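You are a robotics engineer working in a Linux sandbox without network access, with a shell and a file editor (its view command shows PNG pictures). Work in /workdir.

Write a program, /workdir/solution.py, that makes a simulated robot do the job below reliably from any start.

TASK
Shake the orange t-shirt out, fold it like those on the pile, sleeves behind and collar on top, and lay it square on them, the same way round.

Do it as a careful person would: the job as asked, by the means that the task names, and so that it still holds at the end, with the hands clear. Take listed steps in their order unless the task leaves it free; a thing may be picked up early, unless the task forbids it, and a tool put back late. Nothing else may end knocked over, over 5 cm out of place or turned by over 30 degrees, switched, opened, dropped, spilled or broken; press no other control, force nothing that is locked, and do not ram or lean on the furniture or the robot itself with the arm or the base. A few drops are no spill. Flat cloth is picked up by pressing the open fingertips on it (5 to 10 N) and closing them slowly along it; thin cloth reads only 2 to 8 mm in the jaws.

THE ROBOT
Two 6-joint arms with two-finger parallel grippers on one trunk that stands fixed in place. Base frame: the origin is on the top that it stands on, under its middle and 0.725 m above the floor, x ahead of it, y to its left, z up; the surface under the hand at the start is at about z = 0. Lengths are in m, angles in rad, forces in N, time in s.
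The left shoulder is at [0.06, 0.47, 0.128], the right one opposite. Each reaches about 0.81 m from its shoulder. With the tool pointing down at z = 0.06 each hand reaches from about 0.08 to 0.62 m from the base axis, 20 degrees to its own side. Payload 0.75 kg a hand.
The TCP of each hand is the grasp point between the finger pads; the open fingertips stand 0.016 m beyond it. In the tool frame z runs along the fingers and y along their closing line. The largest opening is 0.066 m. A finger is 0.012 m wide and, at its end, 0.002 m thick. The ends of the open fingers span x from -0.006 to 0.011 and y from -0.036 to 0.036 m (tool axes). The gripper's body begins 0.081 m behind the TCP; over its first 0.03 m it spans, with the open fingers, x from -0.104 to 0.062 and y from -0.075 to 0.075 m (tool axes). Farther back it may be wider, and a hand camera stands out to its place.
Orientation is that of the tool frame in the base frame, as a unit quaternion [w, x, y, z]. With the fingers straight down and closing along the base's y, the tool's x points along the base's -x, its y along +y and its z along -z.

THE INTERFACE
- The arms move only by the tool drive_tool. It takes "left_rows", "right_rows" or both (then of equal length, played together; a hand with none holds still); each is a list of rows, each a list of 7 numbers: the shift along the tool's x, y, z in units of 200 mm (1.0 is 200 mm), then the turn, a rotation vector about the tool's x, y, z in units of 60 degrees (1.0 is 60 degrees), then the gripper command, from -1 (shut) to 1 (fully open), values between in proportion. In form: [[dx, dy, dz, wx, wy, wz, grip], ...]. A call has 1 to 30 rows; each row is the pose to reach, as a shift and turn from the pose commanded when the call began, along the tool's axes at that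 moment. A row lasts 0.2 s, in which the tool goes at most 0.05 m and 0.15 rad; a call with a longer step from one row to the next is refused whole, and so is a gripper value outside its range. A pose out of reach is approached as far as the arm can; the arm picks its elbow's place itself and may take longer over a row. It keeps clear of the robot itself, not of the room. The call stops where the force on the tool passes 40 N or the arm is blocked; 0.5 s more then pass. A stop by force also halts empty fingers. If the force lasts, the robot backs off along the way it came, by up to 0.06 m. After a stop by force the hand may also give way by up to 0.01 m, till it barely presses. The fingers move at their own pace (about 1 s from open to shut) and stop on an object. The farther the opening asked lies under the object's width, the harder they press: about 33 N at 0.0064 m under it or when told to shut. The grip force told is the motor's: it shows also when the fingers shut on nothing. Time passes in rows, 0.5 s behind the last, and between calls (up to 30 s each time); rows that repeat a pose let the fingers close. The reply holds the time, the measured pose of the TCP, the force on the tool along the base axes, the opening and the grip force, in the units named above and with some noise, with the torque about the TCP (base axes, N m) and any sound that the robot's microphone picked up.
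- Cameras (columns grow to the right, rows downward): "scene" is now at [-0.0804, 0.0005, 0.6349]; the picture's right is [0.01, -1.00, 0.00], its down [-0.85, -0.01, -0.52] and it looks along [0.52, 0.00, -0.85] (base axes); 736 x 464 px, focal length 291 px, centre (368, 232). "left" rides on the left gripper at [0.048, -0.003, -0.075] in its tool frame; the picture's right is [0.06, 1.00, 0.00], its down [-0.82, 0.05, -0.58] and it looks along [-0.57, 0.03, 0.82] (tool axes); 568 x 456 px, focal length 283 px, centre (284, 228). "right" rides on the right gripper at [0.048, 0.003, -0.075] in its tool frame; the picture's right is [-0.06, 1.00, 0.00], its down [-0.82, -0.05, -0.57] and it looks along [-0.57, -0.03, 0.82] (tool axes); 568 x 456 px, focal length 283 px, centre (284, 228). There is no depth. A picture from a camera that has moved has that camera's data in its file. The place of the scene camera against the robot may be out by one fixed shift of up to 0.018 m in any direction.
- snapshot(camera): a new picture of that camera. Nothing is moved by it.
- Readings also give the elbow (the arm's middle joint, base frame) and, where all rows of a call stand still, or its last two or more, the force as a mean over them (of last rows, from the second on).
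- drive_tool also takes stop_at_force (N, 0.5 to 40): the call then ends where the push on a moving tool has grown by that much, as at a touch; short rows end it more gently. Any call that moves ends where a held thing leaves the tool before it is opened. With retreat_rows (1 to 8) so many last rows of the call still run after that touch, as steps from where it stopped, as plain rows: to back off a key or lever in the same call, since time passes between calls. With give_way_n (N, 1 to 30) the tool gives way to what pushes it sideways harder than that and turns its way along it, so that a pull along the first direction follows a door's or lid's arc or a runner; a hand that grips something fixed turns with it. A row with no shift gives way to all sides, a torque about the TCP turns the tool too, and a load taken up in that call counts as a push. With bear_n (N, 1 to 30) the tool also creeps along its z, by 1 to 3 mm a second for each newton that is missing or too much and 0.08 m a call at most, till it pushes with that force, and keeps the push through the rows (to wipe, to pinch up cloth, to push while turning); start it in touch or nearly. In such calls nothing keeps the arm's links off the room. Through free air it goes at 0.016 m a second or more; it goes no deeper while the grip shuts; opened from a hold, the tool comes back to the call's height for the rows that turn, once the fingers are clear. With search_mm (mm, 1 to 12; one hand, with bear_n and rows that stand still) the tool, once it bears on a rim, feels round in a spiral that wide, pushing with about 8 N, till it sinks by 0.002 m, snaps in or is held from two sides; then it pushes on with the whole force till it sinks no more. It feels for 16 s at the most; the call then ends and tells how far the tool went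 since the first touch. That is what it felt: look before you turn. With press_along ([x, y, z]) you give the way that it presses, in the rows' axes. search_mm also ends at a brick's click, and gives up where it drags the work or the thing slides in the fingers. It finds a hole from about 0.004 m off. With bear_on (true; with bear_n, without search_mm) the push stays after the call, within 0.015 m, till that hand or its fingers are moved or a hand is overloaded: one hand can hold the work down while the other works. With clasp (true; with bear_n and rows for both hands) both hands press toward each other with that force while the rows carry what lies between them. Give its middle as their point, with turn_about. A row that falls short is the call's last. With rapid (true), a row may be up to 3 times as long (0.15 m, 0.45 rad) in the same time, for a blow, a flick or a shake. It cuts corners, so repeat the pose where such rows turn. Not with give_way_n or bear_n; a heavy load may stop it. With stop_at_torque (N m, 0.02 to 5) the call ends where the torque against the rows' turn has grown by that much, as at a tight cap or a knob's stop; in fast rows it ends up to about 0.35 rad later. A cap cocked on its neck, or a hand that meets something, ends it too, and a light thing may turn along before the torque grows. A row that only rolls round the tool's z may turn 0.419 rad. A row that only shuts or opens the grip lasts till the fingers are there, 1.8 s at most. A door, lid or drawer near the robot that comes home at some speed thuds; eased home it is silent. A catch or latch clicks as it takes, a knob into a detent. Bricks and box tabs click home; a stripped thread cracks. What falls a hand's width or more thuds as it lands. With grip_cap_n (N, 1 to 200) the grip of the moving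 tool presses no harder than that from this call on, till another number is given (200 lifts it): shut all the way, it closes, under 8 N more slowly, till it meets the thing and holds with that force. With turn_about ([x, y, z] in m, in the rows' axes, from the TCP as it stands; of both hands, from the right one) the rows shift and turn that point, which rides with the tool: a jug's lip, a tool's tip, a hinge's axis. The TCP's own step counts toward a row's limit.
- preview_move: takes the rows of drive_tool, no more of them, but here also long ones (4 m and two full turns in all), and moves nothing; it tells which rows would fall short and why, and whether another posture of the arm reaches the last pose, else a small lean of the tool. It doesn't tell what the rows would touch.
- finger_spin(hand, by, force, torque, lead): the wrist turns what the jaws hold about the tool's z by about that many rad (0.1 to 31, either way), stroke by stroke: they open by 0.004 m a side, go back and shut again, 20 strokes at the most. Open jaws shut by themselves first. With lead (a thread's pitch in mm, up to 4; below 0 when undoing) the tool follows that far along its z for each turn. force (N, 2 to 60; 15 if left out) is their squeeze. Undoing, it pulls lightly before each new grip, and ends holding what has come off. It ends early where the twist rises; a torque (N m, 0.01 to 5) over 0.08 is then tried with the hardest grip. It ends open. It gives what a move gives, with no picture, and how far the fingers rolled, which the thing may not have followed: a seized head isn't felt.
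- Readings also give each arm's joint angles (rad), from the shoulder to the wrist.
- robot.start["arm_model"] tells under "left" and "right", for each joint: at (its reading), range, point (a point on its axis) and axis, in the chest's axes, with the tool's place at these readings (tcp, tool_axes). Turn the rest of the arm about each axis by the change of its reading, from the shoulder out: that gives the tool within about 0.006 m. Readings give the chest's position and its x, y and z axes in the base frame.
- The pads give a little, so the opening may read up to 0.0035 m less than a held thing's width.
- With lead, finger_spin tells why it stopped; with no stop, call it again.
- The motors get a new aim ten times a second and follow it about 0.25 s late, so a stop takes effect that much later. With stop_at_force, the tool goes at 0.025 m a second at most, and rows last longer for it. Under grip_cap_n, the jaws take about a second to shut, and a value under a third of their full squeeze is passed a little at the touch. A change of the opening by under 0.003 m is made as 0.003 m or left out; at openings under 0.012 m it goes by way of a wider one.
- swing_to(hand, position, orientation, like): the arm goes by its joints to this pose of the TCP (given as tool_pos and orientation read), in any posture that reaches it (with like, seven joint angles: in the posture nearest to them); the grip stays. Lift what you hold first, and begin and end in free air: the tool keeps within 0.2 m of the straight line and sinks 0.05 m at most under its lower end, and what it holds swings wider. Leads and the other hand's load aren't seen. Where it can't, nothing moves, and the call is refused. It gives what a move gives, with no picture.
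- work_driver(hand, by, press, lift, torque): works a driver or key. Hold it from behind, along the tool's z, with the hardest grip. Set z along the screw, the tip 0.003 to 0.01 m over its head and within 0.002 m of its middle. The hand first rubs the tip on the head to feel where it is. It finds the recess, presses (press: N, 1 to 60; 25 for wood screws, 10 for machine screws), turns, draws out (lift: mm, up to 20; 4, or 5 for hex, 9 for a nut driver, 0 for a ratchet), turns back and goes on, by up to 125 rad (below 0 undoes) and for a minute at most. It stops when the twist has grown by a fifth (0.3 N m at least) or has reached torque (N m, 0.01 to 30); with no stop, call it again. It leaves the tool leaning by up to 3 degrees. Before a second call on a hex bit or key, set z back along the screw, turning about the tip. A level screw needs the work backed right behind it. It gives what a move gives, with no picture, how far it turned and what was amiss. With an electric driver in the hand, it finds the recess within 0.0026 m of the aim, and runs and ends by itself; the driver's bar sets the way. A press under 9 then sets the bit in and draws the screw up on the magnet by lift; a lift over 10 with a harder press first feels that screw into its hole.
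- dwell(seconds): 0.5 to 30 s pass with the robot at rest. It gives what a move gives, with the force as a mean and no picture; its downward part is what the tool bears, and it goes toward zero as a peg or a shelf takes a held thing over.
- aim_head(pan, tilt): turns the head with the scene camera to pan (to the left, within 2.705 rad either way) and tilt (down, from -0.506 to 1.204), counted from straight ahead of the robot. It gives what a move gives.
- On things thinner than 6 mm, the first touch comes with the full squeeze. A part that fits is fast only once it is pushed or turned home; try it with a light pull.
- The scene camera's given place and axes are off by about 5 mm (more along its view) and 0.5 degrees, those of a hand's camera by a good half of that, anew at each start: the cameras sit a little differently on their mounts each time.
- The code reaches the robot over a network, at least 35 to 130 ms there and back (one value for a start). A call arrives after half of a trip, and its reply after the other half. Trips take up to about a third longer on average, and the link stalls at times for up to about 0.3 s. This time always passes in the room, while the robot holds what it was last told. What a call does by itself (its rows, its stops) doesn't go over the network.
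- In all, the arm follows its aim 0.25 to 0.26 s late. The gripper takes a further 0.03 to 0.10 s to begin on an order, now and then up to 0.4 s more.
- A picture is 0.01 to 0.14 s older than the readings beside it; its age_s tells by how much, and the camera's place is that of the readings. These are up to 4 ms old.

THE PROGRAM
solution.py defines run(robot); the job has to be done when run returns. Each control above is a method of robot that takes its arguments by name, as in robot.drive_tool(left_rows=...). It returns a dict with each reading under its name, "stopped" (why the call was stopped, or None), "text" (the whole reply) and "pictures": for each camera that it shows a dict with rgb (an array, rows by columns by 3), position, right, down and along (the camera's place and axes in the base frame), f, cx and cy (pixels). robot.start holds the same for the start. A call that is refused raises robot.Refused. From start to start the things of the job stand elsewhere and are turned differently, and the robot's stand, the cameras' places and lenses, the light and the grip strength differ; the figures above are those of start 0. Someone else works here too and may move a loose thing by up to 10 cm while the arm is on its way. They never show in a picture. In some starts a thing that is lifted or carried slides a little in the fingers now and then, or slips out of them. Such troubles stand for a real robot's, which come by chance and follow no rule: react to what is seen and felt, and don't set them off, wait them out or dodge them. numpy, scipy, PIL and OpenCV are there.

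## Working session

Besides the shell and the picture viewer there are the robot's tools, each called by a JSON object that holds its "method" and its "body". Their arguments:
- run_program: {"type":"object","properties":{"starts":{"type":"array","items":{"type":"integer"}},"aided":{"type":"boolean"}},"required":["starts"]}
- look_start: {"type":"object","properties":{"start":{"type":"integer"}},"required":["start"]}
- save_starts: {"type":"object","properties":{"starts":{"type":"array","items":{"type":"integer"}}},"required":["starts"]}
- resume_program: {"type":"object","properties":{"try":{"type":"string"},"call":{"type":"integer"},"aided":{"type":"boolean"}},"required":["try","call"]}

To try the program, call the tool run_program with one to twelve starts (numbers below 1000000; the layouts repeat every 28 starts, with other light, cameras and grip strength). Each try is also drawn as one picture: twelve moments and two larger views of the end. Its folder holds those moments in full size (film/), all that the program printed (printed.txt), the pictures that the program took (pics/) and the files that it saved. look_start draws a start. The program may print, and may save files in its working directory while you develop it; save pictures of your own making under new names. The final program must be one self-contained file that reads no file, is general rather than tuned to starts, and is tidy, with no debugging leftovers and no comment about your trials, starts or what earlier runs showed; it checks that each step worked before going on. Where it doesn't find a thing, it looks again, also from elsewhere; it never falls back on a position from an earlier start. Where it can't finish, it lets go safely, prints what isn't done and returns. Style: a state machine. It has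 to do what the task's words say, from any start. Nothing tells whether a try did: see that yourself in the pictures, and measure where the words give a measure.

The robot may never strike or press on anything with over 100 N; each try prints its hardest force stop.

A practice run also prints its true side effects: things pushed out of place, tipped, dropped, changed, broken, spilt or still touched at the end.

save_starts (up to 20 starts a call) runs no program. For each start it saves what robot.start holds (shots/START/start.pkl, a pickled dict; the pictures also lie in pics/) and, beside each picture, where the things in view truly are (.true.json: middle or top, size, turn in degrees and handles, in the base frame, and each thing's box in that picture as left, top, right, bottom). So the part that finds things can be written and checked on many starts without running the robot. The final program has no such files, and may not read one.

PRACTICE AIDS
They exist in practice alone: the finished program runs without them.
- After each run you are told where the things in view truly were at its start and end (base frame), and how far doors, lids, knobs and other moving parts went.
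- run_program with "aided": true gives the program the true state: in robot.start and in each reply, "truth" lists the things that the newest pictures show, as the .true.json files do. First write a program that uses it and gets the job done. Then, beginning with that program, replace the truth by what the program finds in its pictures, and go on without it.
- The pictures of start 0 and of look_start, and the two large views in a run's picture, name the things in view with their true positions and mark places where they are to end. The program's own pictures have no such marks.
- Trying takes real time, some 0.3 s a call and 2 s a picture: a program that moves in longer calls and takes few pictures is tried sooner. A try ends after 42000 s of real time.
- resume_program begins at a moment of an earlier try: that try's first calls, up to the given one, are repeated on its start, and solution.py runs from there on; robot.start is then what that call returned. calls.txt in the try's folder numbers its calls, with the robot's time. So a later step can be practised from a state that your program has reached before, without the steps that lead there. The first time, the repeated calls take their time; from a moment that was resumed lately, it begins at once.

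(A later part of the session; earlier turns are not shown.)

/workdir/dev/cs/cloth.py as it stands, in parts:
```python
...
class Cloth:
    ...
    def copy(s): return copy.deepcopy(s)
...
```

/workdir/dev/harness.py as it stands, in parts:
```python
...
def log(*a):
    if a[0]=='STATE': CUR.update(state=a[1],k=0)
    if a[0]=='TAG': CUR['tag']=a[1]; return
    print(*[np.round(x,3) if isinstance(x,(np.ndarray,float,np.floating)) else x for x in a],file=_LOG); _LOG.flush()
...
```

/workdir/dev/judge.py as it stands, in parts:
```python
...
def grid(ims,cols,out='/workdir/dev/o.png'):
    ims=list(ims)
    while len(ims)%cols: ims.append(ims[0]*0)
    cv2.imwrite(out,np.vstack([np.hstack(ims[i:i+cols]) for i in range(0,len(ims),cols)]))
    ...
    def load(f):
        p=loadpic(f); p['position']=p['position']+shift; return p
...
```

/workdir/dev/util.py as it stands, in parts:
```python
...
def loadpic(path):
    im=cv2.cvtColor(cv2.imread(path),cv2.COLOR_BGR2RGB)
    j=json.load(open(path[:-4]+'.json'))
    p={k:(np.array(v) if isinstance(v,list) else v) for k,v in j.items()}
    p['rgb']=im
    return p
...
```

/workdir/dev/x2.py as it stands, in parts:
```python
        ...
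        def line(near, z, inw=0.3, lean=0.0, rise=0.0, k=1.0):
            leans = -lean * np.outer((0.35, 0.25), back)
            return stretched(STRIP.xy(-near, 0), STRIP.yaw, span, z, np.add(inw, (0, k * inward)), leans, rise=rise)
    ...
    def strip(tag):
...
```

View /workdir/dev/o.png

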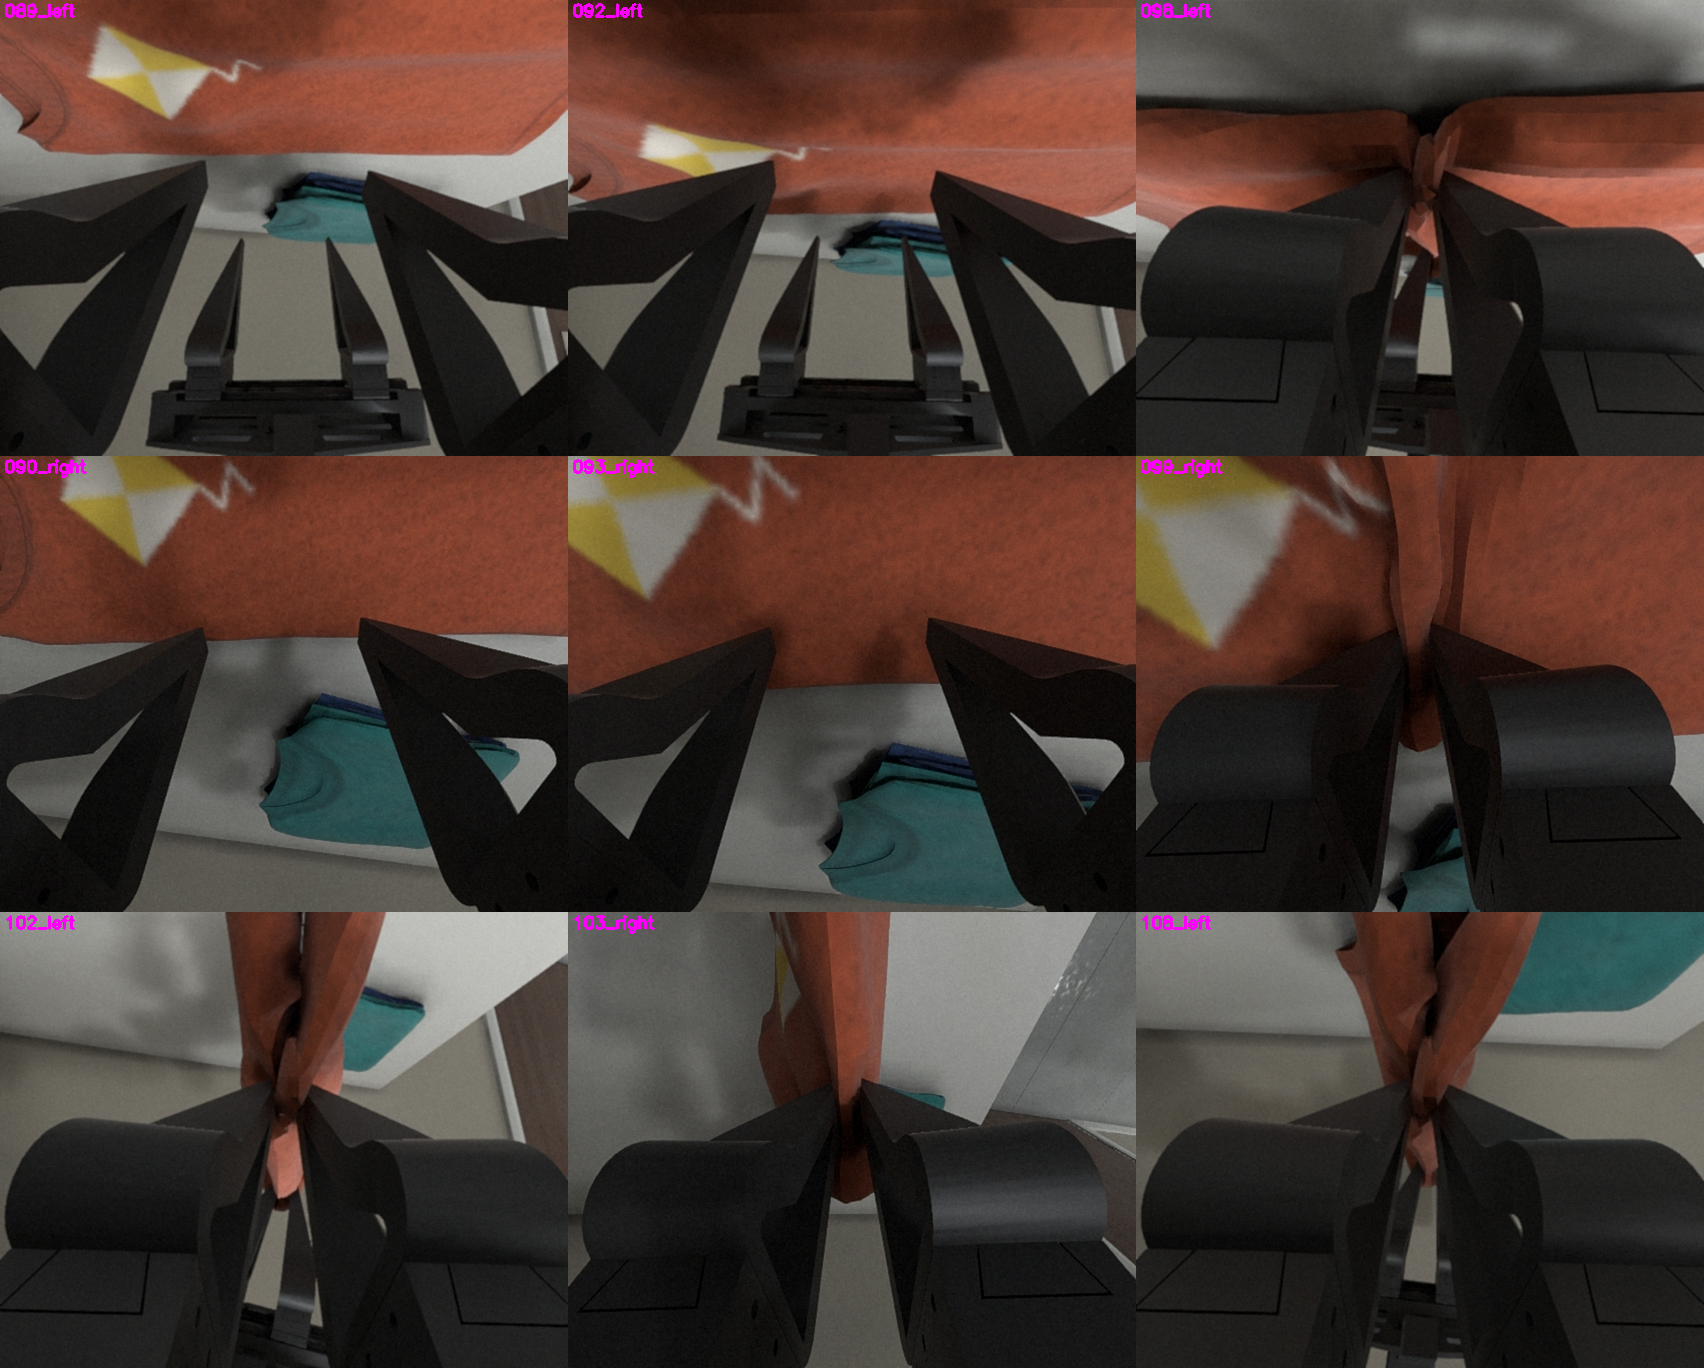

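```bash
cd /workdir/runs; for s in 112 113 114 115 116 117 118 119 120 121 122 123; do echo "== $s"; grep -h "^STRIP\|^PACKET\|^TROUBLE\|^AGAIN\|^HELD" 023_start$s/log.txt | sed 's/\[0\.\([0-9]*\) .* 0\.\([0-9]*\) *\] \[/[..] [/' | cut -c1-170; done
```

```text
== 112
HELD [..] [0.007 0.022] 0.0 [0.177 0.177]
AGAIN the sides are not folded evenly
HELD [..] [-0.003 -0.002] 0.0 [0.172 0.165]
STRIP [0.22  0.006] 60.014 [0.167 0.17  0.169 0.17  0.17  0.17  0.17  0.168 0.168] 0.432 0.004 neck 0.01 creases 0.36
PACKET [-0.009 -0.003 -0.009 -0.005] neck 0.009 flaw 0.014 fill 0.833 0
PACKET [ 0.003  0.002 -0.     0.015] neck 0.015 flaw 0.015 fill 0.896 0
== 113
HELD [..] [-0.004 -0.005] 1.56 [0.177 0.177]
STRIP [ 0.229 -0.012] 64.916 [0.162 0.169 0.168 0.167 0.166 0.167 0.169 0.172 0.176] 0.433 0.011 neck -0.008 creases 1.76
PACKET [-0.026  0.009  0.004 -0.005] neck -0.016 flaw 0.035 fill 0.791 0
TROUBLE the shirt does not lie neatly on the pile
AGAIN back up
HELD [..] [ 0.004 -0.012] 1.28 [0.177 0.177]
AGAIN the sides are not folded evenly
HELD [..] [ 0.009 -0.008] 1.52 [0.174 0.186]
STRIP [ 0.233 -0.013] 64.305 [0.167 0.166 0.167 0.167 0.169 0.171 0.172 0.173 0.172] 0.432 0.005 neck -0.001 creases 0.2
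PACKET [-0.028  0.01   0.004 -0.01 ] neck -0.015 flaw 0.038 fill 0.789 0
TROUBLE the shirt does not lie neatly on the pile
HELD [..] [-0.006 -0.009] 0.4 [0.177 0.177]
AGAIN the sides are not folded evenly
HELD [..] [0.013 0.002] 0.44 [0.181 0.183]
AGAIN the sides are not folded evenly
HELD [..] [-0.001 -0.003] 0.88 [0.172 0.182]
STRIP [ 0.231 -0.008] 64.89 [0.16  0.162 0.162 0.161 0.162 0.165 0.165 0.165 0.165] 0.431 0.003 neck -0.009 creases 0.0
PACKET [-0.009 -0.001  0.001 -0.008] neck 0.003 flaw 0.009 fill 0.855 0
PACKET [-0.009 -0.     0.004 -0.002] neck 0.007 flaw 0.012 fill 0.909 0
== 114
HELD [..] [-0.002  0.002] 0.0 [0.177 0.177]
STRIP [ 0.224 -0.006] 63.286 [0.164 0.165 0.167 0.166 0.164 0.162 0.162 0.162 0.162] 0.431 0.004 neck 0.0 creases 0.0
PACKET [-0.001  0.009 -0.004 -0.016] neck 0.003 flaw 0.016 fill 0.858 0
PACKET [-0.001  0.012  0.002  0.   ] neck 0.005 flaw 0.013 fill 0.89 0
== 115
HELD [..] [-0.011 -0.003] 7.2 [0.177 0.177]
AGAIN the sides are not folded evenly
HELD [..] [ 0.001 -0.002] 6.56 [0.185 0.179]
AGAIN the sides are not folded evenly
HELD [..] [-0.001 -0.002] 3.24 [0.184 0.181]
STRIP [0.236 0.004] 63.91 [0.182 0.191 0.183 0.181 0.179 0.177 0.178 0.177 0.177] 0.431 0.01 neck -0.011 creases 2.84
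AGAIN corner
AGAIN the shoulder does not lie flat
TROUBLE no shoulder lies flat
HELD [..] [-0.01  -0.002] 0.16 [0.177 0.177]
STRIP [0.23  0.003] 66.38 [0.163 0.166 0.167 0.166 0.166 0.167 0.167 0.167 0.169] 0.434 0.002 neck 0.011 creases 0.6
PACKET [-0.002 -0.001 -0.    -0.013] neck 0.025 flaw 0.027 fill 0.876 0
AGAIN the shirt does not lie square on the pile
PACKET [-0.006 -0.006 -0.    -0.015] neck 0.019 flaw 0.024 fill 0.878 0
AGAIN the shirt does not lie square on the pile
PACKET [-0.003 -0.    -0.    -0.015] neck 0.018 flaw 0.02 fill 0.849 0
PACKET [0.001 0.002 0.004 0.002] neck 0.023 flaw 0.022 fill 0.895 0
== 116
HELD [..] [0.002 0.002] 0.04 [0.177 0.177]
STRIP [0.231 0.   ] 63.159 [0.169 0.17  0.171 0.17  0.17  0.171 0.171 0.17  0.168] 0.435 0.002 neck 0.002 creases 0.04
PACKET [-0.001  0.003  0.006 -0.002] neck 0.014 flaw 0.013 fill 0.861 0
PACKET [-0.001  0.003  0.006  0.01 ] neck 0.012 flaw 0.011 fill 0.909 0
== 117
HELD [..] [ 0.001 -0.009] 0.76 [0.177 0.177]
AGAIN the sides are not folded evenly
HELD [..] [-0.002  0.002] 1.0 [0.176 0.183]
STRIP [ 0.222 -0.006] 63.146 [0.171 0.168 0.167 0.169 0.171 0.171 0.17  0.17  0.169] 0.43 0.003 neck 0.001 creases 1.24
PACKET [-0.003  0.015  0.004 -0.007] neck -0.011 flaw 0.018 fill 0.744 0
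PACKET [-0.001  0.015  0.004  0.004] neck -0.004 flaw 0.017 fill 0.809 0
== 118
HELD [..] [-0.007 -0.002] 0.32 [0.177 0.177]
STRIP [ 0.229 -0.011] 66.533 [0.164 0.167 0.167 0.162 0.164 0.165 0.163 0.16  0.155] 0.427 0.007 neck -0.007 creases 0.0
PACKET [ 0.007  0.012  0.001 -0.009] neck 0.012 flaw 0.012 fill 0.821 0
PACKET [0.007 0.013 0.006 0.008] neck 0.015 flaw 0.013 fill 0.748 0
TROUBLE the shirt does not lie smooth
TROUBLE no corner of the hem lies flat
AGAIN the shoulder does not lie flat
AGAIN back up
AGAIN back up
AGAIN back up
AGAIN back up
TROUBLE there is no time to begin anew
== 119
HELD [..] [-0.004 -0.003] 0.04 [0.177 0.177]
STRIP [ 0.228 -0.007] 64.165 [0.162 0.165 0.167 0.168 0.169 0.17  0.168 0.167 0.166] 0.43 0.004 neck 0.01 creases 0.24
PACKET [-0.004  0.014 -0.001 -0.016] neck 0.028 flaw 0.024 fill 0.837 0
AGAIN the shirt does not lie square on the pile
PACKET [-0.02   0.007 -0.003 -0.018] neck 0.01 flaw 0.027 fill 0.825 0
AGAIN the shirt does not lie square on the pile
PACKET [-0.016  0.009  0.003 -0.013] neck 0.016 flaw 0.026 fill 0.825 0
TROUBLE the shirt does not lie neatly on the pile
HELD [..] [-0.    -0.006] 0.0 [0.177 0.177]
STRIP [ 0.231 -0.002] 63.706 [0.158 0.158 0.159 0.161 0.161 0.164 0.166 0.167 0.167] 0.436 0.005 neck 0.007 creases 0.04
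PACKET [ 0.007  0.005  0.001 -0.02 ] neck 0.026 flaw 0.021 fill 0.713 0
AGAIN the shirt does not lie square on the pile
PACKET [-0.005 -0.004 -0.004 -0.018] neck 0.005 flaw 0.018 fill 0.851 0
PACKET [-0.005 -0.001  0.001  0.   ] neck 0.01 flaw 0.013 fill 0.889 0
== 120
HELD [..] [0.009 0.014] 3.24 [0.177 0.177]
AGAIN the sides are not folded evenly
HELD [..] [0.003 0.018] 1.6 [0.171 0.167]
AGAIN the sides are not folded evenly
HELD [..] [-0.004  0.012] 2.8 [0.169 0.155]
STRIP [ 0.221 -0.005] 62.675 [0.188 0.2   0.195 0.194 0.19  0.188 0.185 0.183 0.181] 0.429 0.013 neck -0.013 creases 4.08
AGAIN corner
AGAIN the shoulder does not lie flat
AGAIN back up
HELD [..] [0.015 0.007] 1.12 [0.177 0.177]
AGAIN the sides are not folded evenly
HELD [..] [ 0.002 -0.003] 0.8 [0.167 0.172]
STRIP [ 0.225 -0.006] 63.502 [0.159 0.162 0.162 0.161 0.164 0.165 0.164 0.162 0.159] 0.433 0.005 neck -0.016 creases 0.48
PACKET [ 0.011  0.009  0.001 -0.009] neck -0.013 flaw 0.023 fill 0.851 0
AGAIN the shirt does not lie square on the pile
PACKET [0.006 0.016 0.002 0.   ] neck -0.025 flaw 0.036 fill 0.809 0
AGAIN the shirt does not lie square on the pile
PACKET [-0.003  0.016  0.002 -0.001] neck -0.026 flaw 0.033 fill 0.791 0
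TROUBLE the shirt does not lie neatly on the pile
HELD [..] [0.013 0.003] 0.56 [0.177 0.177]
AGAIN the sides are not folded evenly
HELD [..] [ 0.002 -0.005] 0.72 [0.168 0.175]
STRIP [ 0.224 -0.004] 62.751 [0.162 0.161 0.16  0.16  0.16  0.162 0.163 0.164 0.164] 0.435 0.007 neck -0.008 creases 0.0
PACKET [ 0.018  0.002  0.002 -0.009] neck 0.001 flaw 0.018 fill 0.873 0
PACKET [0.018 0.004 0.005 0.003] neck 0.004 flaw 0.018 fill 0.91 0
== 121
TROUBLE no corner of the hem lies flat
AGAIN the shoulder does not lie flat
HELD [..] [-0.006  0.008] 0.0 [0.177 0.177]
STRIP [ 0.23  -0.006] 64.165 [0.167 0.168 0.168 0.166 0.164 0.162 0.163 0.16  0.159] 0.431 0.003 neck -0.002 creases 0.0
PACKET [ 0.016  0.011  0.009 -0.014] neck 0.011 flaw 0.016 fill 0.871 0
PACKET [0.016 0.013 0.016 0.002] neck 0.01 flaw 0.016 fill 0.799 0
== 122
HELD [..] [0.009 0.003] 1.76 [0.177 0.177]
STRIP [ 0.218 -0.008] 59.033 [0.172 0.172 0.173 0.171 0.17  0.172 0.174 0.176 0.176] 0.428 0.005 neck 0.003 creases 2.44
PACKET [-0.027  0.003  0.006 -0.005] neck -0.03 flaw 0.03 fill 0.751 0
AGAIN the shirt does not lie square on the pile
PACKET [-0.017  0.019  0.    -0.007] neck -0.018 flaw 0.035 fill 0.758 0
TROUBLE the shirt does not lie neatly on the pile
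TROUBLE no corner of the hem lies flat
HELD [..] [0.015 0.003] 0.0 [0.177 0.177]
AGAIN the sides are not folded evenly
HELD [..] [ 0.007 -0.   ] 0.28 [0.166 0.175]
STRIP [ 0.211 -0.008] 59.734 [0.179 0.178 0.175 0.175 0.176 0.178 0.178 0.177 0.175] 0.432 0.002 neck -0.005 creases 0.92
PACKET [-0.03   0.002  0.001 -0.004] neck -0.035 flaw 0.031 fill 0.759 0
TROUBLE the shirt does not lie neatly on the pile
AGAIN the shoulder does not lie flat
HELD [..] [0.014 0.001] 0.0 [0.177 0.177]
AGAIN the sides are not folded evenly
HELD [..] [ 0.007 -0.007] 0.32 [0.167 0.176]
STRIP [ 0.223 -0.002] 59.352 [0.162 0.163 0.162 0.161 0.161 0.164 0.165 0.168 0.167] 0.433 0.006 neck 0.017 creases 0.36
PACKET [-0.022 -0.006 -0.     0.003] neck -0.014 flaw 0.022 fill 0.646 0
AGAIN the shirt does not lie square on the pile
PACKET [-0.016  0.002  0.001  0.006] neck -0.003 flaw 0.018 fill 0.651 0
PACKET [-0.015  0.011  0.001  0.005] neck -0.004 flaw 0.026 fill 0.834 0
== 123
TROUBLE no corner of the hem lies flat
HELD [..] [-0.002 -0.006] 0.0 [0.177 0.177]
STRIP [ 0.231 -0.005] 64.05 [0.16  0.161 0.162 0.162 0.164 0.163 0.165 0.167 0.168] 0.435 0.004 neck 0.005 creases 0.0
PACKET [-0.003  0.003  0.002  0.   ] neck 0.028 flaw 0.027 fill 0.696 0
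AGAIN the shirt does not lie square on the pile
PACKET [-0.01  -0.    -0.001 -0.007] neck 0.023 flaw 0.028 fill 0.706 0
AGAIN the shirt does not lie square on the pile
PACKET [-0.012 -0.     0.002 -0.005] neck 0.024 flaw 0.03 fill 0.713 0
TROUBLE the shirt does not lie neatly on the pile
HELD [..] [-0.001 -0.012] 0.0 [0.177 0.177]
AGAIN the sides are not folded evenly
HELD [..] [0.002 0.003] 0.0 [0.178 0.185]
STRIP [ 0.235 -0.   ] 65.247 [0.165 0.169 0.169 0.167 0.167 0.169 0.169 0.168 0.169] 0.436 0.001 neck -0.0 creases 0.04
PACKET [-0.018 -0.004  0.005 -0.003] neck 0.008 flaw 0.019 fill 0.829 0
AGAIN the shirt does not lie square on the pile
PACKET [-0.02  -0.004  0.003 -0.005] neck 0.003 flaw 0.02 fill 0.823 0
PACKET [-0.018 -0.003  0.009  0.009] neck 0.012 flaw 0.022 fill 0.883 0
```

```bash
cd /workdir/dev; diff job_021.py job_023.py | head -150; grep -h "^STRIP\|^PACKET\|^SIGHT" ../runs/021_start1/log.txt ../runs/020_start3/log.txt ../runs/019_start3/log.txt ../runs/023_start122/log.txt | cut -c1-200
```

```text
13,14c13,14
< STRIP_WIDTH = 0.169     # less than the pile's, for the side folds open a little while the strip hangs
< STRIP_INSET = 0.042     # the holds at the strip's middle lie this far inside its edges
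---
> STRIP_WIDTH = 0.162     # less than the pile's, for the side folds open a little when they are let go and when they hang
> STRIP_INSET = 0.041     # the holds at the strip's middle lie this far inside its edges
16a17
> NECK_PARALLAX = 0.004           # on the pile the collar stands a little higher and so seems to lie farther right
21a23,24
> BOTH_PLIES = 0.0031     # the jaws read this much or more on the front and the back of the shirt together
> WITH_FLAP = 0.0048      # and this much with a side that is folded under them
25,26c28,31
< FUSSY_TIME = 520        # so long a small flaw is reason enough to begin anew
< PATIENCE = 700          # and so long any other trouble is
---
> NEAT = 0.019            # a shirt with no greater flaw than this is let go at once
> TOLERANCE = 0.025
> FUSSY_TIME = 450        # so long a doubtful fold is reason enough to begin anew
> PATIENCE = 720          # and so long any real trouble is
77d81
<         self.held_width = None      # the strip's width to aim at while the hands still hold its edge
79d82
<         self.retakes = 0
94a98
>                 self.arms.set_jaws(0.04, *HANDS)
155,157c159,161
<     def measure_packet(self):
<         """The shirt on the pile: its edges and its neck in the pile's frame."""
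<         view, pile = self.look(), self.pile
---
>     def measure_packet(self, view):
>         """The shirt on the pile: how far it lies off, how much too wide it is, its worst flaw and how it fills its box."""
>         pile = self.pile
163,166c167,173
<         edges = np.percentile(pile.frame.local(shape.points), [0.1, 99.9], axis=0)
<         neck = neck_offset(shape, pile.frame, -pile.length / 2)
<         log('PACKET', edges.T.ravel(), 'w', edges[1, 0] - edges[0, 0], 'neck', neck, 'pile', pile.width, pile.length, np.sum(astray))  #dev
<         return Packet(*edges.T.ravel(), neck)
---
>         box = np.percentile(pile.frame.local(shape.points), [0.1, 99.9], axis=0)
>         (left, near), (right, far) = box - np.outer((-0.5, 0.5), (pile.width, pile.length + 0.012))
>         middle, neck = (left + right) / 2, neck_offset(shape, pile.frame, -pile.length / 2) - NECK_PARALLAX
>         flaw = np.abs([left, right, right - left, near, far, neck - middle, 0.8 * neck]).max()
>         fill = len(shape.points) * MAP_STEP ** 2 / np.prod(box[1] - box[0])
>         log('PACKET', np.array([left, right, near, far]), 'neck', neck, 'flaw', flaw, 'fill', fill, np.sum(astray))  #dev
>         return Packet(np.array([(2 * middle + neck) / 3, near]), right - left, flaw, fill)
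187a195
>             inward = 0.006 * direction(pose.heading) if shape else 0.01 * unit(arms.pose[OTHER[hand]].p - pose.p)
189,190c197,198
<                 if not arms.holds(hand):
<                     pose = pose.moved(at(0.01 * unit(arms.pose[OTHER[hand]].p - pose.p), 0.0))
---
>                 if not arms.holds(hand) or (shape and arms.width(hand) < BOTH_PLIES):
>                     pose = pose.moved(at(inward, 0.0))
310c318
<         expect(quality > 0.8, 'no corner of the hem lies flat')
---
>         expect(quality > 0.8 and abs(corner.yaw - R(200)) < R(22), 'no corner of the hem lies flat')
338c346,347
<         shape = Silhouette(self.look())
---
>         view = self.look()
>         shape = Silhouette(view)
345c354,358
<         self.turn_heights, self.held_width, self.retakes = np.full(2, STRIP_WIDTH + 0.011), STRIP_WIDTH - 0.004, 0
---
>         if not view.shows_print(yoke, (-0.21, -0.06), 0.004):
>             print('take_shoulder: the back is on top; the shirt is taken the other way round')
>             log('AGAIN back up')  #dev
>             return self.begin_from('right', 0.52, FULL_HANG)
>         self.turn_heights = np.full(2, STRIP_WIDTH + 0.015)
365,368d377
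<         if not view.shows_print(STRIP, (-0.15, -0.03), 0.015):
<             print('fold_sides: the back is on top; the shirt is taken the other way round')
<             log('AGAIN back up')  #dev
<             return self.begin_from('right', 0.52, FULL_HANG)
370c379
<         excess = np.polyval(np.polyfit(np.linspace(-0.07, 0.11, len(widths)), widths, 1), (0.15, -0.15)) - self.held_width
---
>         excess = np.polyval(np.polyfit(np.linspace(-0.07, 0.11, len(widths)), widths, 1), (0.15, -0.15)) - STRIP_WIDTH
375a385
>         expect((creases < 4e-4 and all(abs(excess) < 0.02)) or not self.within(PATIENCE), 'the sides do not fold evenly')
389,394c399,400
<         neat = 0.154 < min(strip.widths) and np.percentile(strip.widths, 75) < 0.178 and strip.ragged < 0.012 and creases < 3.5e-4
<         if V.pop('retake', 0): neat = False  #dev
<         if self.within(FUSSY_TIME):
<             expect(abs(neck) < 0.017, 'the collar is not in the middle')
<             expect(neat or self.retakes < MOST_REPEATS, 'the sides are not folded neatly')
<         return self.take_strip if neat or self.retakes == MOST_REPEATS else self.take_fold
---
>         neat = np.percentile(strip.widths, 75) < 0.179 and strip.ragged < 0.012 and abs(neck) < 0.017 and creases < 3.5e-4
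>         return self.take_corner if not neat and self.within(FUSSY_TIME) else self.take_strip
396,397c402,405
<     def take_fold(self):
<         """Takes the strip again at both ends of its near edge, to lay it once more."""
---
>     def take_corner(self):
>         """Begins anew from the near corner of the strip's hem, a hold that brings the front on top again."""
>         print('take_corner: the sides are not folded neatly; once more from the start')
>         log('AGAIN corner')  #dev
399,406c407,409
<         excess = np.clip(strip.widths.mean() - STRIP_WIDTH, -0.012, 0.012)
<         self.turn_heights -= 0.7 * excess
<         self.held_width -= 0.7 * excess
<         self.retakes += 1
<         log('AGAIN retake')  #dev
<         edge = strip.frame.xy(0.012 - strip.widths.mean() / 2, 0.012)
<         self.take(stretched(edge, strip.frame.yaw, HELD_LENGTH - 0.008, 0.012, (0.1, 0.3)))
<         return self.fold_sides
---
>         corner = strip.frame.xy(0.016 - strip.widths[-1] / 2, strip.length / 2 - 0.028)
>         self.take({'left': pinch_pose('left', corner, strip.frame.yaw - math.pi)})
>         return self.begin_from('left', FULL_HANG, FULL_HANG)
414c417
<             missed = [h for h in HANDS if self.arms.width(h) < 0.0048]
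---
>             missed = [h for h in HANDS if self.arms.width(h) < WITH_FLAP]
440,444c443,444
<         packet = self.measure_packet()
<         middle, excess = (packet.left + packet.right) / 2, packet.right - packet.left - pile.width
<         neat = (excess < 0.022 and abs(middle) + excess / 2 < 0.02 and abs(packet.neck - middle) < 0.021
<                 and abs(packet.near + pile.length / 2) < 0.022)
<         if not neat and excess < 0.036 and self.repeats < MOST_REPEATS:
---
>         packet = self.measure_packet(self.look())
>         if packet.flaw > NEAT + 0.002 * self.repeats and packet.excess < 0.03 and self.repeats < MOST_REPEATS:
447,448c447
<             along = -0.5 * (packet.near + pile.length / 2)
<             self.aim = Frame(self.aim.xy(np.clip((-0.7 * middle, along), -0.012, 0.012)), self.aim.yaw)
---
>             self.aim = Frame(self.aim.xy(np.clip(packet.offset * (-0.7, -0.5), -0.012, 0.012)), self.aim.yaw)
450c449,450
<         expect(neat or not self.within(FUSSY_TIME), 'the shirt does not lie neatly on the pile')
---
>         allowed = TOLERANCE - 0.003 * self.within(FUSSY_TIME)
>         expect(packet.flaw < allowed or not self.within(PATIENCE), 'the shirt does not lie neatly on the pile')
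456,459c456,460
<         packet, pile = self.measure_packet(), self.pile
<         sides = (-packet.left - pile.width / 2, packet.right - pile.width / 2)
<         ends = (-packet.near - pile.length / 2, packet.far - pile.length / 2)
<         expect(max(np.abs([*sides, sum(sides), *ends])) < 0.028, 'the shirt does not lie neatly on the pile')
---
>         view = self.look()
>         packet = self.measure_packet(view)
>         creases = view.creases(self.pile.frame, (-0.085, 0.085), (-0.06, 0.1), 0.062)
>         expect(packet.flaw < TOLERANCE + 0.002, 'the shirt does not lie square on the pile')
>         expect(packet.fill > 0.79 and creases < 5e-4, 'the shirt does not lie smooth')
SIGHT [ 5.956  9.222 -0.733] [-1.764 -0.851  0.241] 138 0.899
SIGHT [  6.881 -11.871   0.054] [-0.344 -0.316 -1.478] 669 1.0
STRIP [ 0.234 -0.01 ] 65.183 [0.176 0.177 0.175 0.173 0.174 0.177 0.18  0.181 0.183] 0.428 0.005 neck -0.015 creases 6.88
SIGHT [ 7.697  9.998 -0.246] [ 0.577 -0.904 -1.936] 300 0.983
SIGHT [11.165 10.118  0.794] [ 0.84  -0.664 -2.613] 223 0.964
SIGHT [  1.121 -11.241   0.338] [-0.241  0.034 -4.44 ] 678 1.0
STRIP [ 0.22 -0.03] 65.54 [0.183 0.184 0.183 0.185 0.186 0.186 0.183 0.181 0.178] 0.434 0.002 neck -0.002 creases 0.0
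PACKET [-0.12   0.104 -0.124  0.103] w 0.224 neck -0.003 pile 0.194 0.218
PACKET [-0.12   0.106 -0.117  0.116] w 0.227 neck 0.019 pile 0.194 0.218
STRIP [ 0.221 -0.031] 64.508 [0.176 0.178 0.176 0.178 0.174 0.172 0.17  0.169 0.169] 0.434 0.002 neck -0.003 creases 0.64
PACKET [-0.101  0.101 -0.11   0.108] w 0.202 neck 0.021 pile 0.194 0.218
PACKET [-0.095  0.101 -0.103  0.119] w 0.197 neck 0.025 pile 0.194 0.218
SIGHT [ 5.075  3.705 -2.2  ] [-0.67   0.186  1.627] 181 0.923
SIGHT [-7.046 10.093  2.043] [ 3.876 -2.684  1.413] 174 1.0
STRIP [ 0.218 -0.008] 59.033 [0.172 0.172 0.173 0.171 0.17  0.172 0.174 0.176 0.176] 0.428 0.005 neck 0.003 creases 2.44
PACKET [-0.027  0.003  0.006 -0.005] neck -0.03 flaw 0.03 fill 0.751 0
PACKET [-0.017  0.019  0.    -0.007] neck -0.018 flaw 0.035 fill 0.758 0
SIGHT [ 7.539  2.799 -1.764] [ 0.162 -0.975 -0.31 ] 180 1.0
SIGHT [-7.285 12.818  1.602] [ 4.212 -1.691  0.241] 101 0.99
STRIP [ 0.211 -0.008] 59.734 [0.179 0.178 0.175 0.175 0.176 0.178 0.178 0.177 0.175] 0.432 0.002 neck -0.005 creases 0.92
PACKET [-0.03   0.002  0.001 -0.004] neck -0.035 flaw 0.031 fill 0.759 0
SIGHT [6.598 2.245 0.368] [-0.272 -0.917  0.76 ] 131 1.0
STRIP [ 0.223 -0.002] 59.352 [0.162 0.163 0.162 0.161 0.161 0.164 0.165 0.168 0.167] 0.433 0.006 neck 0.017 creases 0.36
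PACKET [-0.022 -0.006 -0.     0.003] neck -0.014 flaw 0.022 fill 0.646 0
PACKET [-0.016  0.002  0.001  0.006] neck -0.003 flaw 0.018 fill 0.651 0
PACKET [-0.015  0.011  0.001  0.005] neck -0.004 flaw 0.026 fill 0.834 0
```

```bash
cd /workdir/dev; for v in 019 020 021 023; do echo == $v; grep -n "^STRIP \|^STRIP_INSET\|^PINCH_LEANS\|^DRAPE_LEANS\|spot = Frame(self.strip\|spot = Frame(strip\|^HEM_HOLD\|^SHOULDER_HOLD\|self.aim = Frame(self.pile" job_$v.py; done; cat yk3.py | head -50
```

```text
== 019
6:SHOULDER_HOLD = 0.1     # the holds for the side fold lie this far from the shirt's middle
7:HEM_HOLD = 0.074
12:STRIP = Frame(np.array([0.218, -0.018]), R(62))     # where the shirt is folded to a strip; s runs toward the hem
366:        spot = Frame(strip.frame.xy(0, V['mid']), strip.frame.yaw)
381:        self.aim = Frame(self.pile.frame.xy(0, -0.003), self.pile.frame.yaw + R(1.5))
== 020
6:SHOULDER_HOLD = 0.097   # the holds for the side fold lie this far from the shirt's middle
7:HEM_HOLD = 0.074
12:STRIP = Frame(np.array([0.218, -0.018]), R(62))     # where the shirt is folded to a strip; s runs toward the hem
17:PINCH_LEANS = (0.68, -0.03)     # how far the left and the right hand then lean toward the other
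18:DRAPE_LEANS = (0.75, -0.05)
378:        spot = Frame(strip.frame.xy(0, 0.007), strip.frame.yaw + R(1))
393:        self.aim = Frame(self.pile.frame.xy(-0.002, -0.003), self.pile.frame.yaw)
== 021
6:SHOULDER_HOLD = 0.087   # the holds for the side fold lie this far from the shirt's middle
7:HEM_HOLD = 0.071
12:STRIP = Frame(np.array([0.234, -0.004]), R(62))     # where the shirt is folded to a strip; s runs toward the hem
14:STRIP_INSET = 0.042     # the holds at the strip's middle lie this far inside its edges
18:PINCH_LEANS = (0.68, -0.03)     # how far the left and the right hand then lean toward the other
19:DRAPE_LEANS = (0.75, -0.05)
410:        spot = Frame(self.strip.frame.xy(0, 0.005), self.strip.frame.yaw + R(0.5))
426:        self.aim = Frame(self.pile.frame.xy(-0.002, -0.003), self.pile.frame.yaw)
== 023
6:SHOULDER_HOLD = 0.087   # the holds for the side fold lie this far from the shirt's middle
7:HEM_HOLD = 0.071
12:STRIP = Frame(np.array([0.234, -0.004]), R(62))     # where the shirt is folded to a strip; s runs toward the hem
14:STRIP_INSET = 0.041     # the holds at the strip's middle lie this far inside its edges
19:PINCH_LEANS = (0.68, -0.03)     # how far the left and the right hand then lean toward the other
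20:DRAPE_LEANS = (0.75, -0.05)
413:        spot = Frame(self.strip.frame.xy(0, 0.005), self.strip.frame.yaw + R(0.5))
429:        self.aim = Frame(self.pile.frame.xy(-0.002, -0.003), self.pile.frame.yaw)
from fr import *
import pickle
log=lambda *a:None
exec(open('lib.py').read()); exec(open('see.py').read()); exec(open('fitting.py').read())
R=math.radians; dd=[]
for run,s,t,f,cam,o in pickle.load(open('yk.pkl','rb')):
    p=load(f,cam); sh=Silhouette(View(p))
    n=sh.match([SHOULDER_LINE,CUFF_LINE],R(212),R(27),(0.15,0.05),0.08)
    line=[NECK_LINE,SHOULDER_LINE]; m=sh.match(line,n.frame.yaw,R(8),n.frame.xy(along_lines(line,.006)[0].mean(0)),0.025)
    if m.quality<.94: continue
    H=np.array((0.087,-0.025)); ts=n.frame.local(sh.points); k=ts[:,1]>-.2
    corner=sh.points[k][np.argmax(ts[k]@direction(R(5)))]
    dd.append((np.linalg.norm(corner-m.frame.xy(H)),m.frame.local(n.frame.xy(H))[0]-H[0],m.frame.local(o['neck'])[0] if o else 0, math.degrees(n.frame.yaw)))
    if abs(dd[-1][1])>.008: print(run,s,t,dd[-1],m.quality,n.quality)
dd=np.array(dd); print(len(dd),dd.mean(0),dd.std(0)); print(np.sort(dd[:,0]).round(3)); print(np.corrcoef(dd.T).round(2))
```

```bash
cd /workdir/dev; cat > z1.py <<'E'
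import glob,re,numpy as np,math
num=lambda s:[float(x) for x in re.findall(r'-?\d+\.?\d*(?:e-?\d+)?',s)]
rows=[]
for d in sorted(glob.glob('/workdir/runs/02[013]_start*')):
    run=d.split('/')[-1][:3]; st=''; L=Rr=None; strip=None
    for l in open(d+'/log.txt'):
        if l.startswith('STATE'): st=l.split()[1]
        if l.startswith('SIGHT'):
            v=num(l)
            if v[-1]>.6:
                if st=='take_hem': L=v[:6]
                else: Rr=v[:6]
        if l.startswith('STRIP'):
            v=num(l); strip=dict(o=v[:2],yaw=v[2],neck=num(l.split('neck')[1])[0] if 'neck' in l else 0,cr=num(l.split('creases')[1])[0] if 'creases' in l else 0)
        if l.startswith('PACKET') and strip:
            v=num(l); mid=(v[0]+v[1])/2; neck=num(l.split('neck')[1])[0]-(0.004 if run!='023' else 0)
            w=v[1]-v[0]-(0 if run=='023' else .193)
            rows.append((d[-12:],strip['yaw'],L,Rr,neck-.5*mid-strip['neck']-(.002 if run=='020' else 0),mid,w,strip['cr'],strip['o'])); strip=None
S=np.array([math.cos(1.1),math.sin(1.1)]); T=np.array([S[1],-S[0]])
X=[];Y=[]
for n,yaw,L,Rr,sk,mid,w,cr,o in rows:
    f=lambda v:'   -     -  ' if v is None else '%5.1f %5.1f '%(np.dot(v[:2],S),np.dot(v[:2],T))
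    print(n,'%.1f'%yaw,'L s,t',f(L),'R s,t',f(Rr),'skew %5.1f mid %5.1f w %5.1f cr %.1f'%(1e3*sk,1e3*mid,1e3*w,cr))
    if L and Rr and cr<1.2: X.append([1,yaw-63.5,np.dot(L[:2],S),np.dot(L[:2],T),np.dot(Rr[:2],S),np.dot(Rr[:2],T)]); Y.append([1e3*sk,1e3*mid])
X=np.array(X);Y=np.array(Y); print(len(X),Y.mean(0),Y.std(0))
for cols in([0,1],[0,4],[0,2,4],[0,1,4],[0,2,3,4,5],[0,1,2,3,4,5]):
    b=np.linalg.lstsq(X[:,cols],Y,rcond=None)[0]; r=Y-X[:,cols]@b; print(cols,b.T.round(2).tolist(),(r.std(0)*math.sqrt(len(X)/(len(X)-len(cols)))).round(1))
E
python3 z1.py
```

```text
s/020_start0 60.1 L s,t  10.8   2.4  R s,t    -     -   skew -15.0 mid -10.0 w  23.0 cr 0.6
/020_start10 60.1 L s,t   0.6   7.3  R s,t   8.3 -12.4  skew  -6.0 mid -10.0 w  29.0 cr 0.3
/020_start13 61.0 L s,t   4.4   9.8  R s,t   8.5   5.4  skew -17.5 mid  11.0 w  15.0 cr 0.2
/020_start14 65.0 L s,t  11.6   0.7  R s,t  -6.8   9.9  skew  14.0 mid  -4.0 w  29.0 cr 0.0
/020_start22 64.3 L s,t   4.7  10.3  R s,t   1.2  11.0  skew  -2.7 mid   5.5 w   4.0 cr 1.4
/020_start24 63.4 L s,t    -     -   R s,t   0.7   1.4  skew -12.0 mid   8.0 w   1.0 cr 2.3
s/020_start3 65.5 L s,t  14.1   5.4  R s,t  -9.5   6.1  skew  -3.0 mid  -8.0 w  31.0 cr 0.0
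s/020_start7 64.5 L s,t  16.2  -0.4  R s,t  -1.7   6.6  skew  -1.5 mid  -5.0 w  43.0 cr 1.6
s/020_start9 63.9 L s,t   8.0  -4.0  R s,t  -2.6   2.0  skew  -8.5 mid  -1.0 w  33.0 cr 0.0
/021_start15 61.2 L s,t   6.6   5.3  R s,t   1.9   7.6  skew   7.3 mid  21.5 w  14.0 cr 2.8
/021_start16 62.6 L s,t  11.7  -3.5  R s,t   8.0   4.2  skew  -9.0 mid  10.0 w   7.0 cr 0.0
/021_start17 64.0 L s,t  13.0   2.4  R s,t  -2.0   5.8  skew  17.7 mid  -1.5 w   8.0 cr 0.2
/021_start18 62.9 L s,t  19.6  -0.6  R s,t   4.1   4.9  skew   8.2 mid   5.5 w  14.0 cr 1.6
/021_start19 62.6 L s,t   8.3   8.6  R s,t   4.0  -7.1  skew -26.5 mid  -9.0 w  15.0 cr 0.0
s/021_start2 64.5 L s,t  11.8  -3.2  R s,t   1.5   3.5  skew  -5.3 mid   4.5 w  30.0 cr 0.0
/021_start20 59.9 L s,t   8.5   4.0  R s,t  12.0  -4.8  skew -14.0 mid  -2.0 w  11.0 cr 0.0
/021_start21 61.4 L s,t   8.6   3.6  R s,t   8.8  -0.1  skew  -6.8 mid   5.5 w   6.0 cr 0.2
/021_start25 63.7 L s,t   7.8   4.9  R s,t   4.5   1.2  skew  -6.3 mid   4.5 w  -8.0 cr 0.6
/021_start26 63.2 L s,t  10.4  12.0  R s,t   3.9   3.7  skew  -1.0 mid  10.0 w  -5.0 cr 0.0
023_start112 60.0 L s,t  15.0   4.7  R s,t    -     -   skew   2.0 mid  -6.0 w   6.0 cr 0.4
023_start113 64.9 L s,t   1.1  -2.1  R s,t  -9.1   8.2  skew  -3.8 mid  -8.5 w  35.0 cr 1.8
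023_start113 64.3 L s,t   5.2  -7.4  R s,t  -8.5   8.7  skew  -9.5 mid  -9.0 w  38.0 cr 0.2
023_start113 64.9 L s,t  -0.7  -3.2  R s,t  -8.8   8.2  skew  14.5 mid  -5.0 w   8.0 cr 0.0
023_start114 63.3 L s,t    -     -   R s,t   2.2   1.8  skew   1.0 mid   4.0 w  10.0 cr 0.0
023_start115 66.4 L s,t  18.3  -3.5  R s,t  -2.9   8.9  skew  14.8 mid  -1.5 w   1.0 cr 0.6
023_start116 63.2 L s,t  13.2  -0.3  R s,t   1.9   0.0  skew  11.5 mid   1.0 w   4.0 cr 0.0
023_start117 63.1 L s,t   6.1   6.0  R s,t   1.4  -0.8  skew -15.0 mid   6.0 w  18.0 cr 1.2
023_start118 66.5 L s,t   7.5  10.7  R s,t  -0.0  10.5  skew  14.2 mid   9.5 w   5.0 cr 0.0
023_start119 64.2 L s,t  17.9   4.9  R s,t  -5.7   4.6  skew  15.5 mid   5.0 w  18.0 cr 0.2
023_start119 63.7 L s,t  17.5   5.8  R s,t  -5.2   4.1  skew  16.0 mid   6.0 w  -2.0 cr 0.0
023_start120 63.5 L s,t   5.6  -1.5  R s,t   3.8  -5.8  skew  -2.0 mid  10.0 w  -2.0 cr 0.5
023_start120 62.8 L s,t   6.1   0.3  R s,t   3.8  -6.1  skew   4.0 mid  10.0 w -16.0 cr 0.0
023_start121 64.2 L s,t   3.3   6.6  R s,t  -0.5   3.0  skew   6.2 mid  13.5 w  -5.0 cr 0.0
023_start122 59.0 L s,t   5.6   2.8  R s,t   5.8 -10.9  skew -27.0 mid -12.0 w  30.0 cr 2.4
023_start122 59.7 L s,t   5.9   5.4  R s,t   8.1 -12.3  skew -23.0 mid -14.0 w  32.0 cr 0.9
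023_start122 59.4 L s,t   5.0   4.9  R s,t   8.1 -12.3  skew -24.0 mid -14.0 w  16.0 cr 0.4
023_start123 64.0 L s,t  13.6  -9.7  R s,t   3.0   8.0  skew  23.0 mid   0.0 w   6.0 cr 0.0
023_start123 65.2 L s,t  14.0  -1.0  R s,t   1.3   8.6  skew  13.5 mid -11.0 w  14.0 cr 0.0
27 [0.10185185 0.38888889] [13.94653469  8.19138361]
[0, 1] [[1.04, 5.06], [0.55, 0.9]] [10.4  8.3]
[0, 4] [[1.89, -1.3], [0.2, 0.14]] [12.   8.5]
[0, 2, 4] [[-7.19, 0.94, -1.07], [-1.73, 0.2, 0.19]] [11.4  8.6]
[0, 1, 4] [[1.11, 4.86, -0.08], [-0.3, 3.08, 0.91]] [10.6  7.7]
[0, 2, 3, 4, 5] [[-5.9, 0.62, -0.2, -0.49, 0.82], [-1.94, -0.05, 0.32, 0.61, 0.76]] [10.9  7.8]
[0, 1, 2, 3, 4, 5] [[-4.31, 2.9, 0.51, -0.17, -0.1, 0.41], [-0.77, 2.14, -0.13, 0.33, 0.9, 0.46]] [10.7  7.7]
```

```bash
cd /workdir/dev; cat > z2.py <<'E'
import glob,cv2,numpy as np
from judge import grid
from util import loadpic
ims=[]
for s in range(112,124):
    for h in('left','right'):
        fs=sorted(f for f in glob.glob(f'/workdir/runs/023_start{s}/pics/*_{h}.png') if '/000' not in f)
        p=loadpic(fs[-1]); im=cv2.cvtColor(p['rgb'],cv2.COLOR_RGB2BGR)[130:260,184:384]; im=np.clip(im*(200/np.percentile(im,95)),0,255).astype('u1')
        im=cv2.resize(im,None,fx=1.5,fy=1.5); cv2.line(im,(150,0),(150,195),(255,255,0),1); cv2.putText(im,f'{s}{h[0]} f{p["f"]:.0f} {p["cx"]:.0f}',(4,14),0,.5,(255,0,255),2); ims.append(im)
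grid(ims,6)
E
python3 z2.py
```

```text
(no output)
```

View /workdir/dev/o.png

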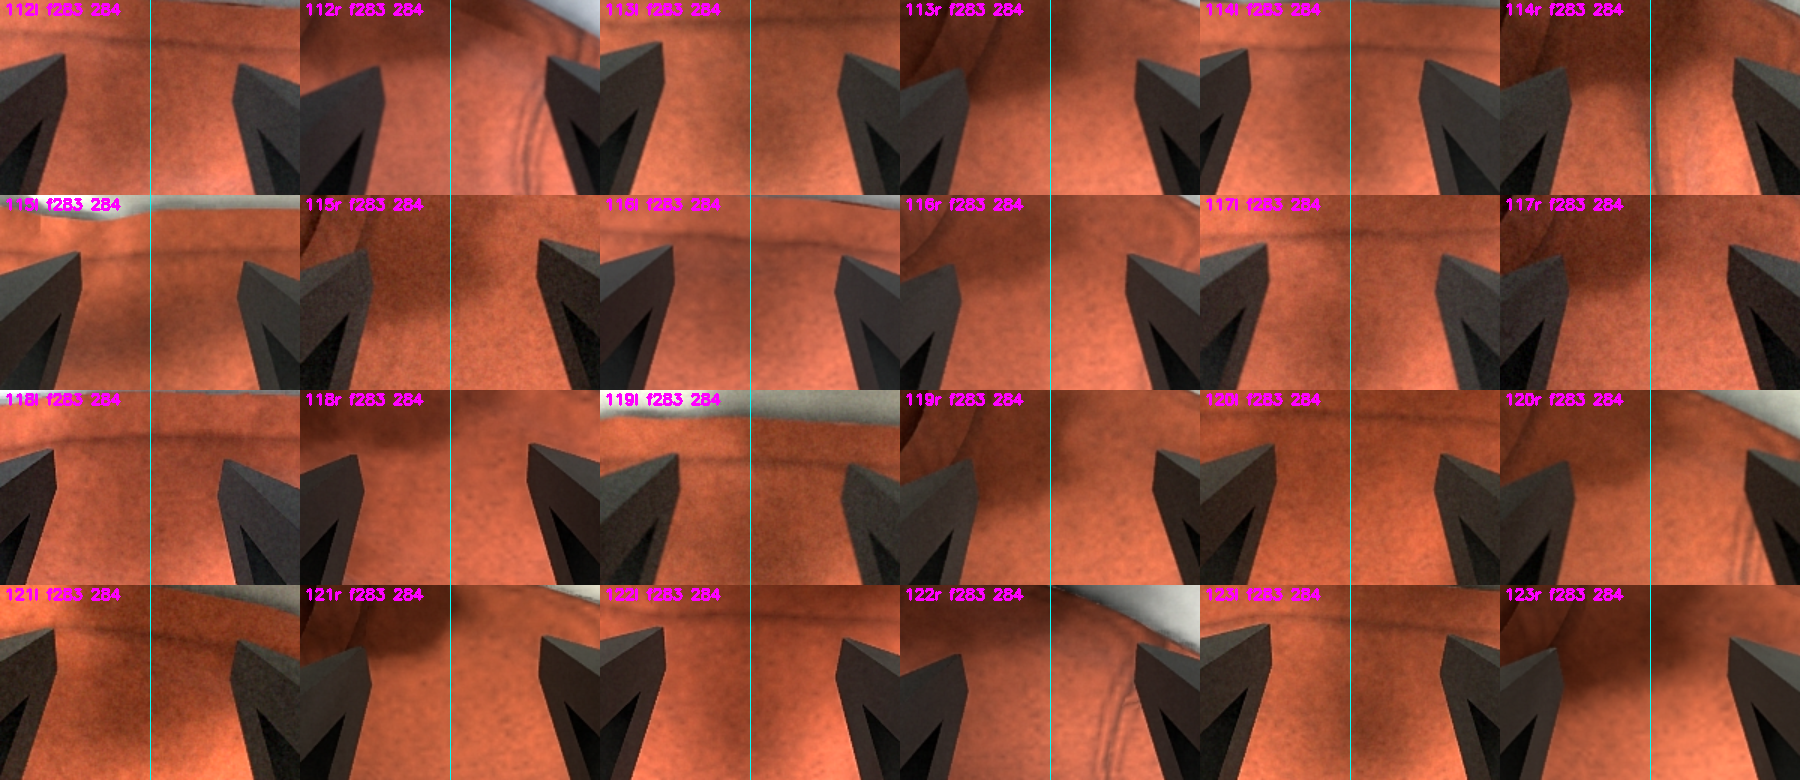

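```bash
cd /workdir/dev; ls ../shots | tr '\n' ' '; python3 - <<'E'
import glob,cv2,numpy as np,pickle
from judge import grid
ims=[]
for s in list(range(0,10))+list(range(500,510)):
    st=pickle.load(open(f'/workdir/shots/{s}/start.pkl','rb'))
    for h in('left','right'):
        p=st['pictures'][h]; im=cv2.cvtColor(p['rgb'],cv2.COLOR_RGB2BGR)[120:300,134:434].copy()
        cv2.putText(im,f'{s}{h[0]} {st[h+"_width"]}',(4,14),0,.5,(255,0,255),2); ims.append(im)
grid(ims,6)
E
```

```text
0 1 10 11 12 13 14 15 16 17 18 19 2 20 21 22 23 24 25 26 27 3 4 5 500 501 502 503 504 505 506 507 508 509 510 511 512 513 514 515 516 517 518 519 6 7 8 9 
```

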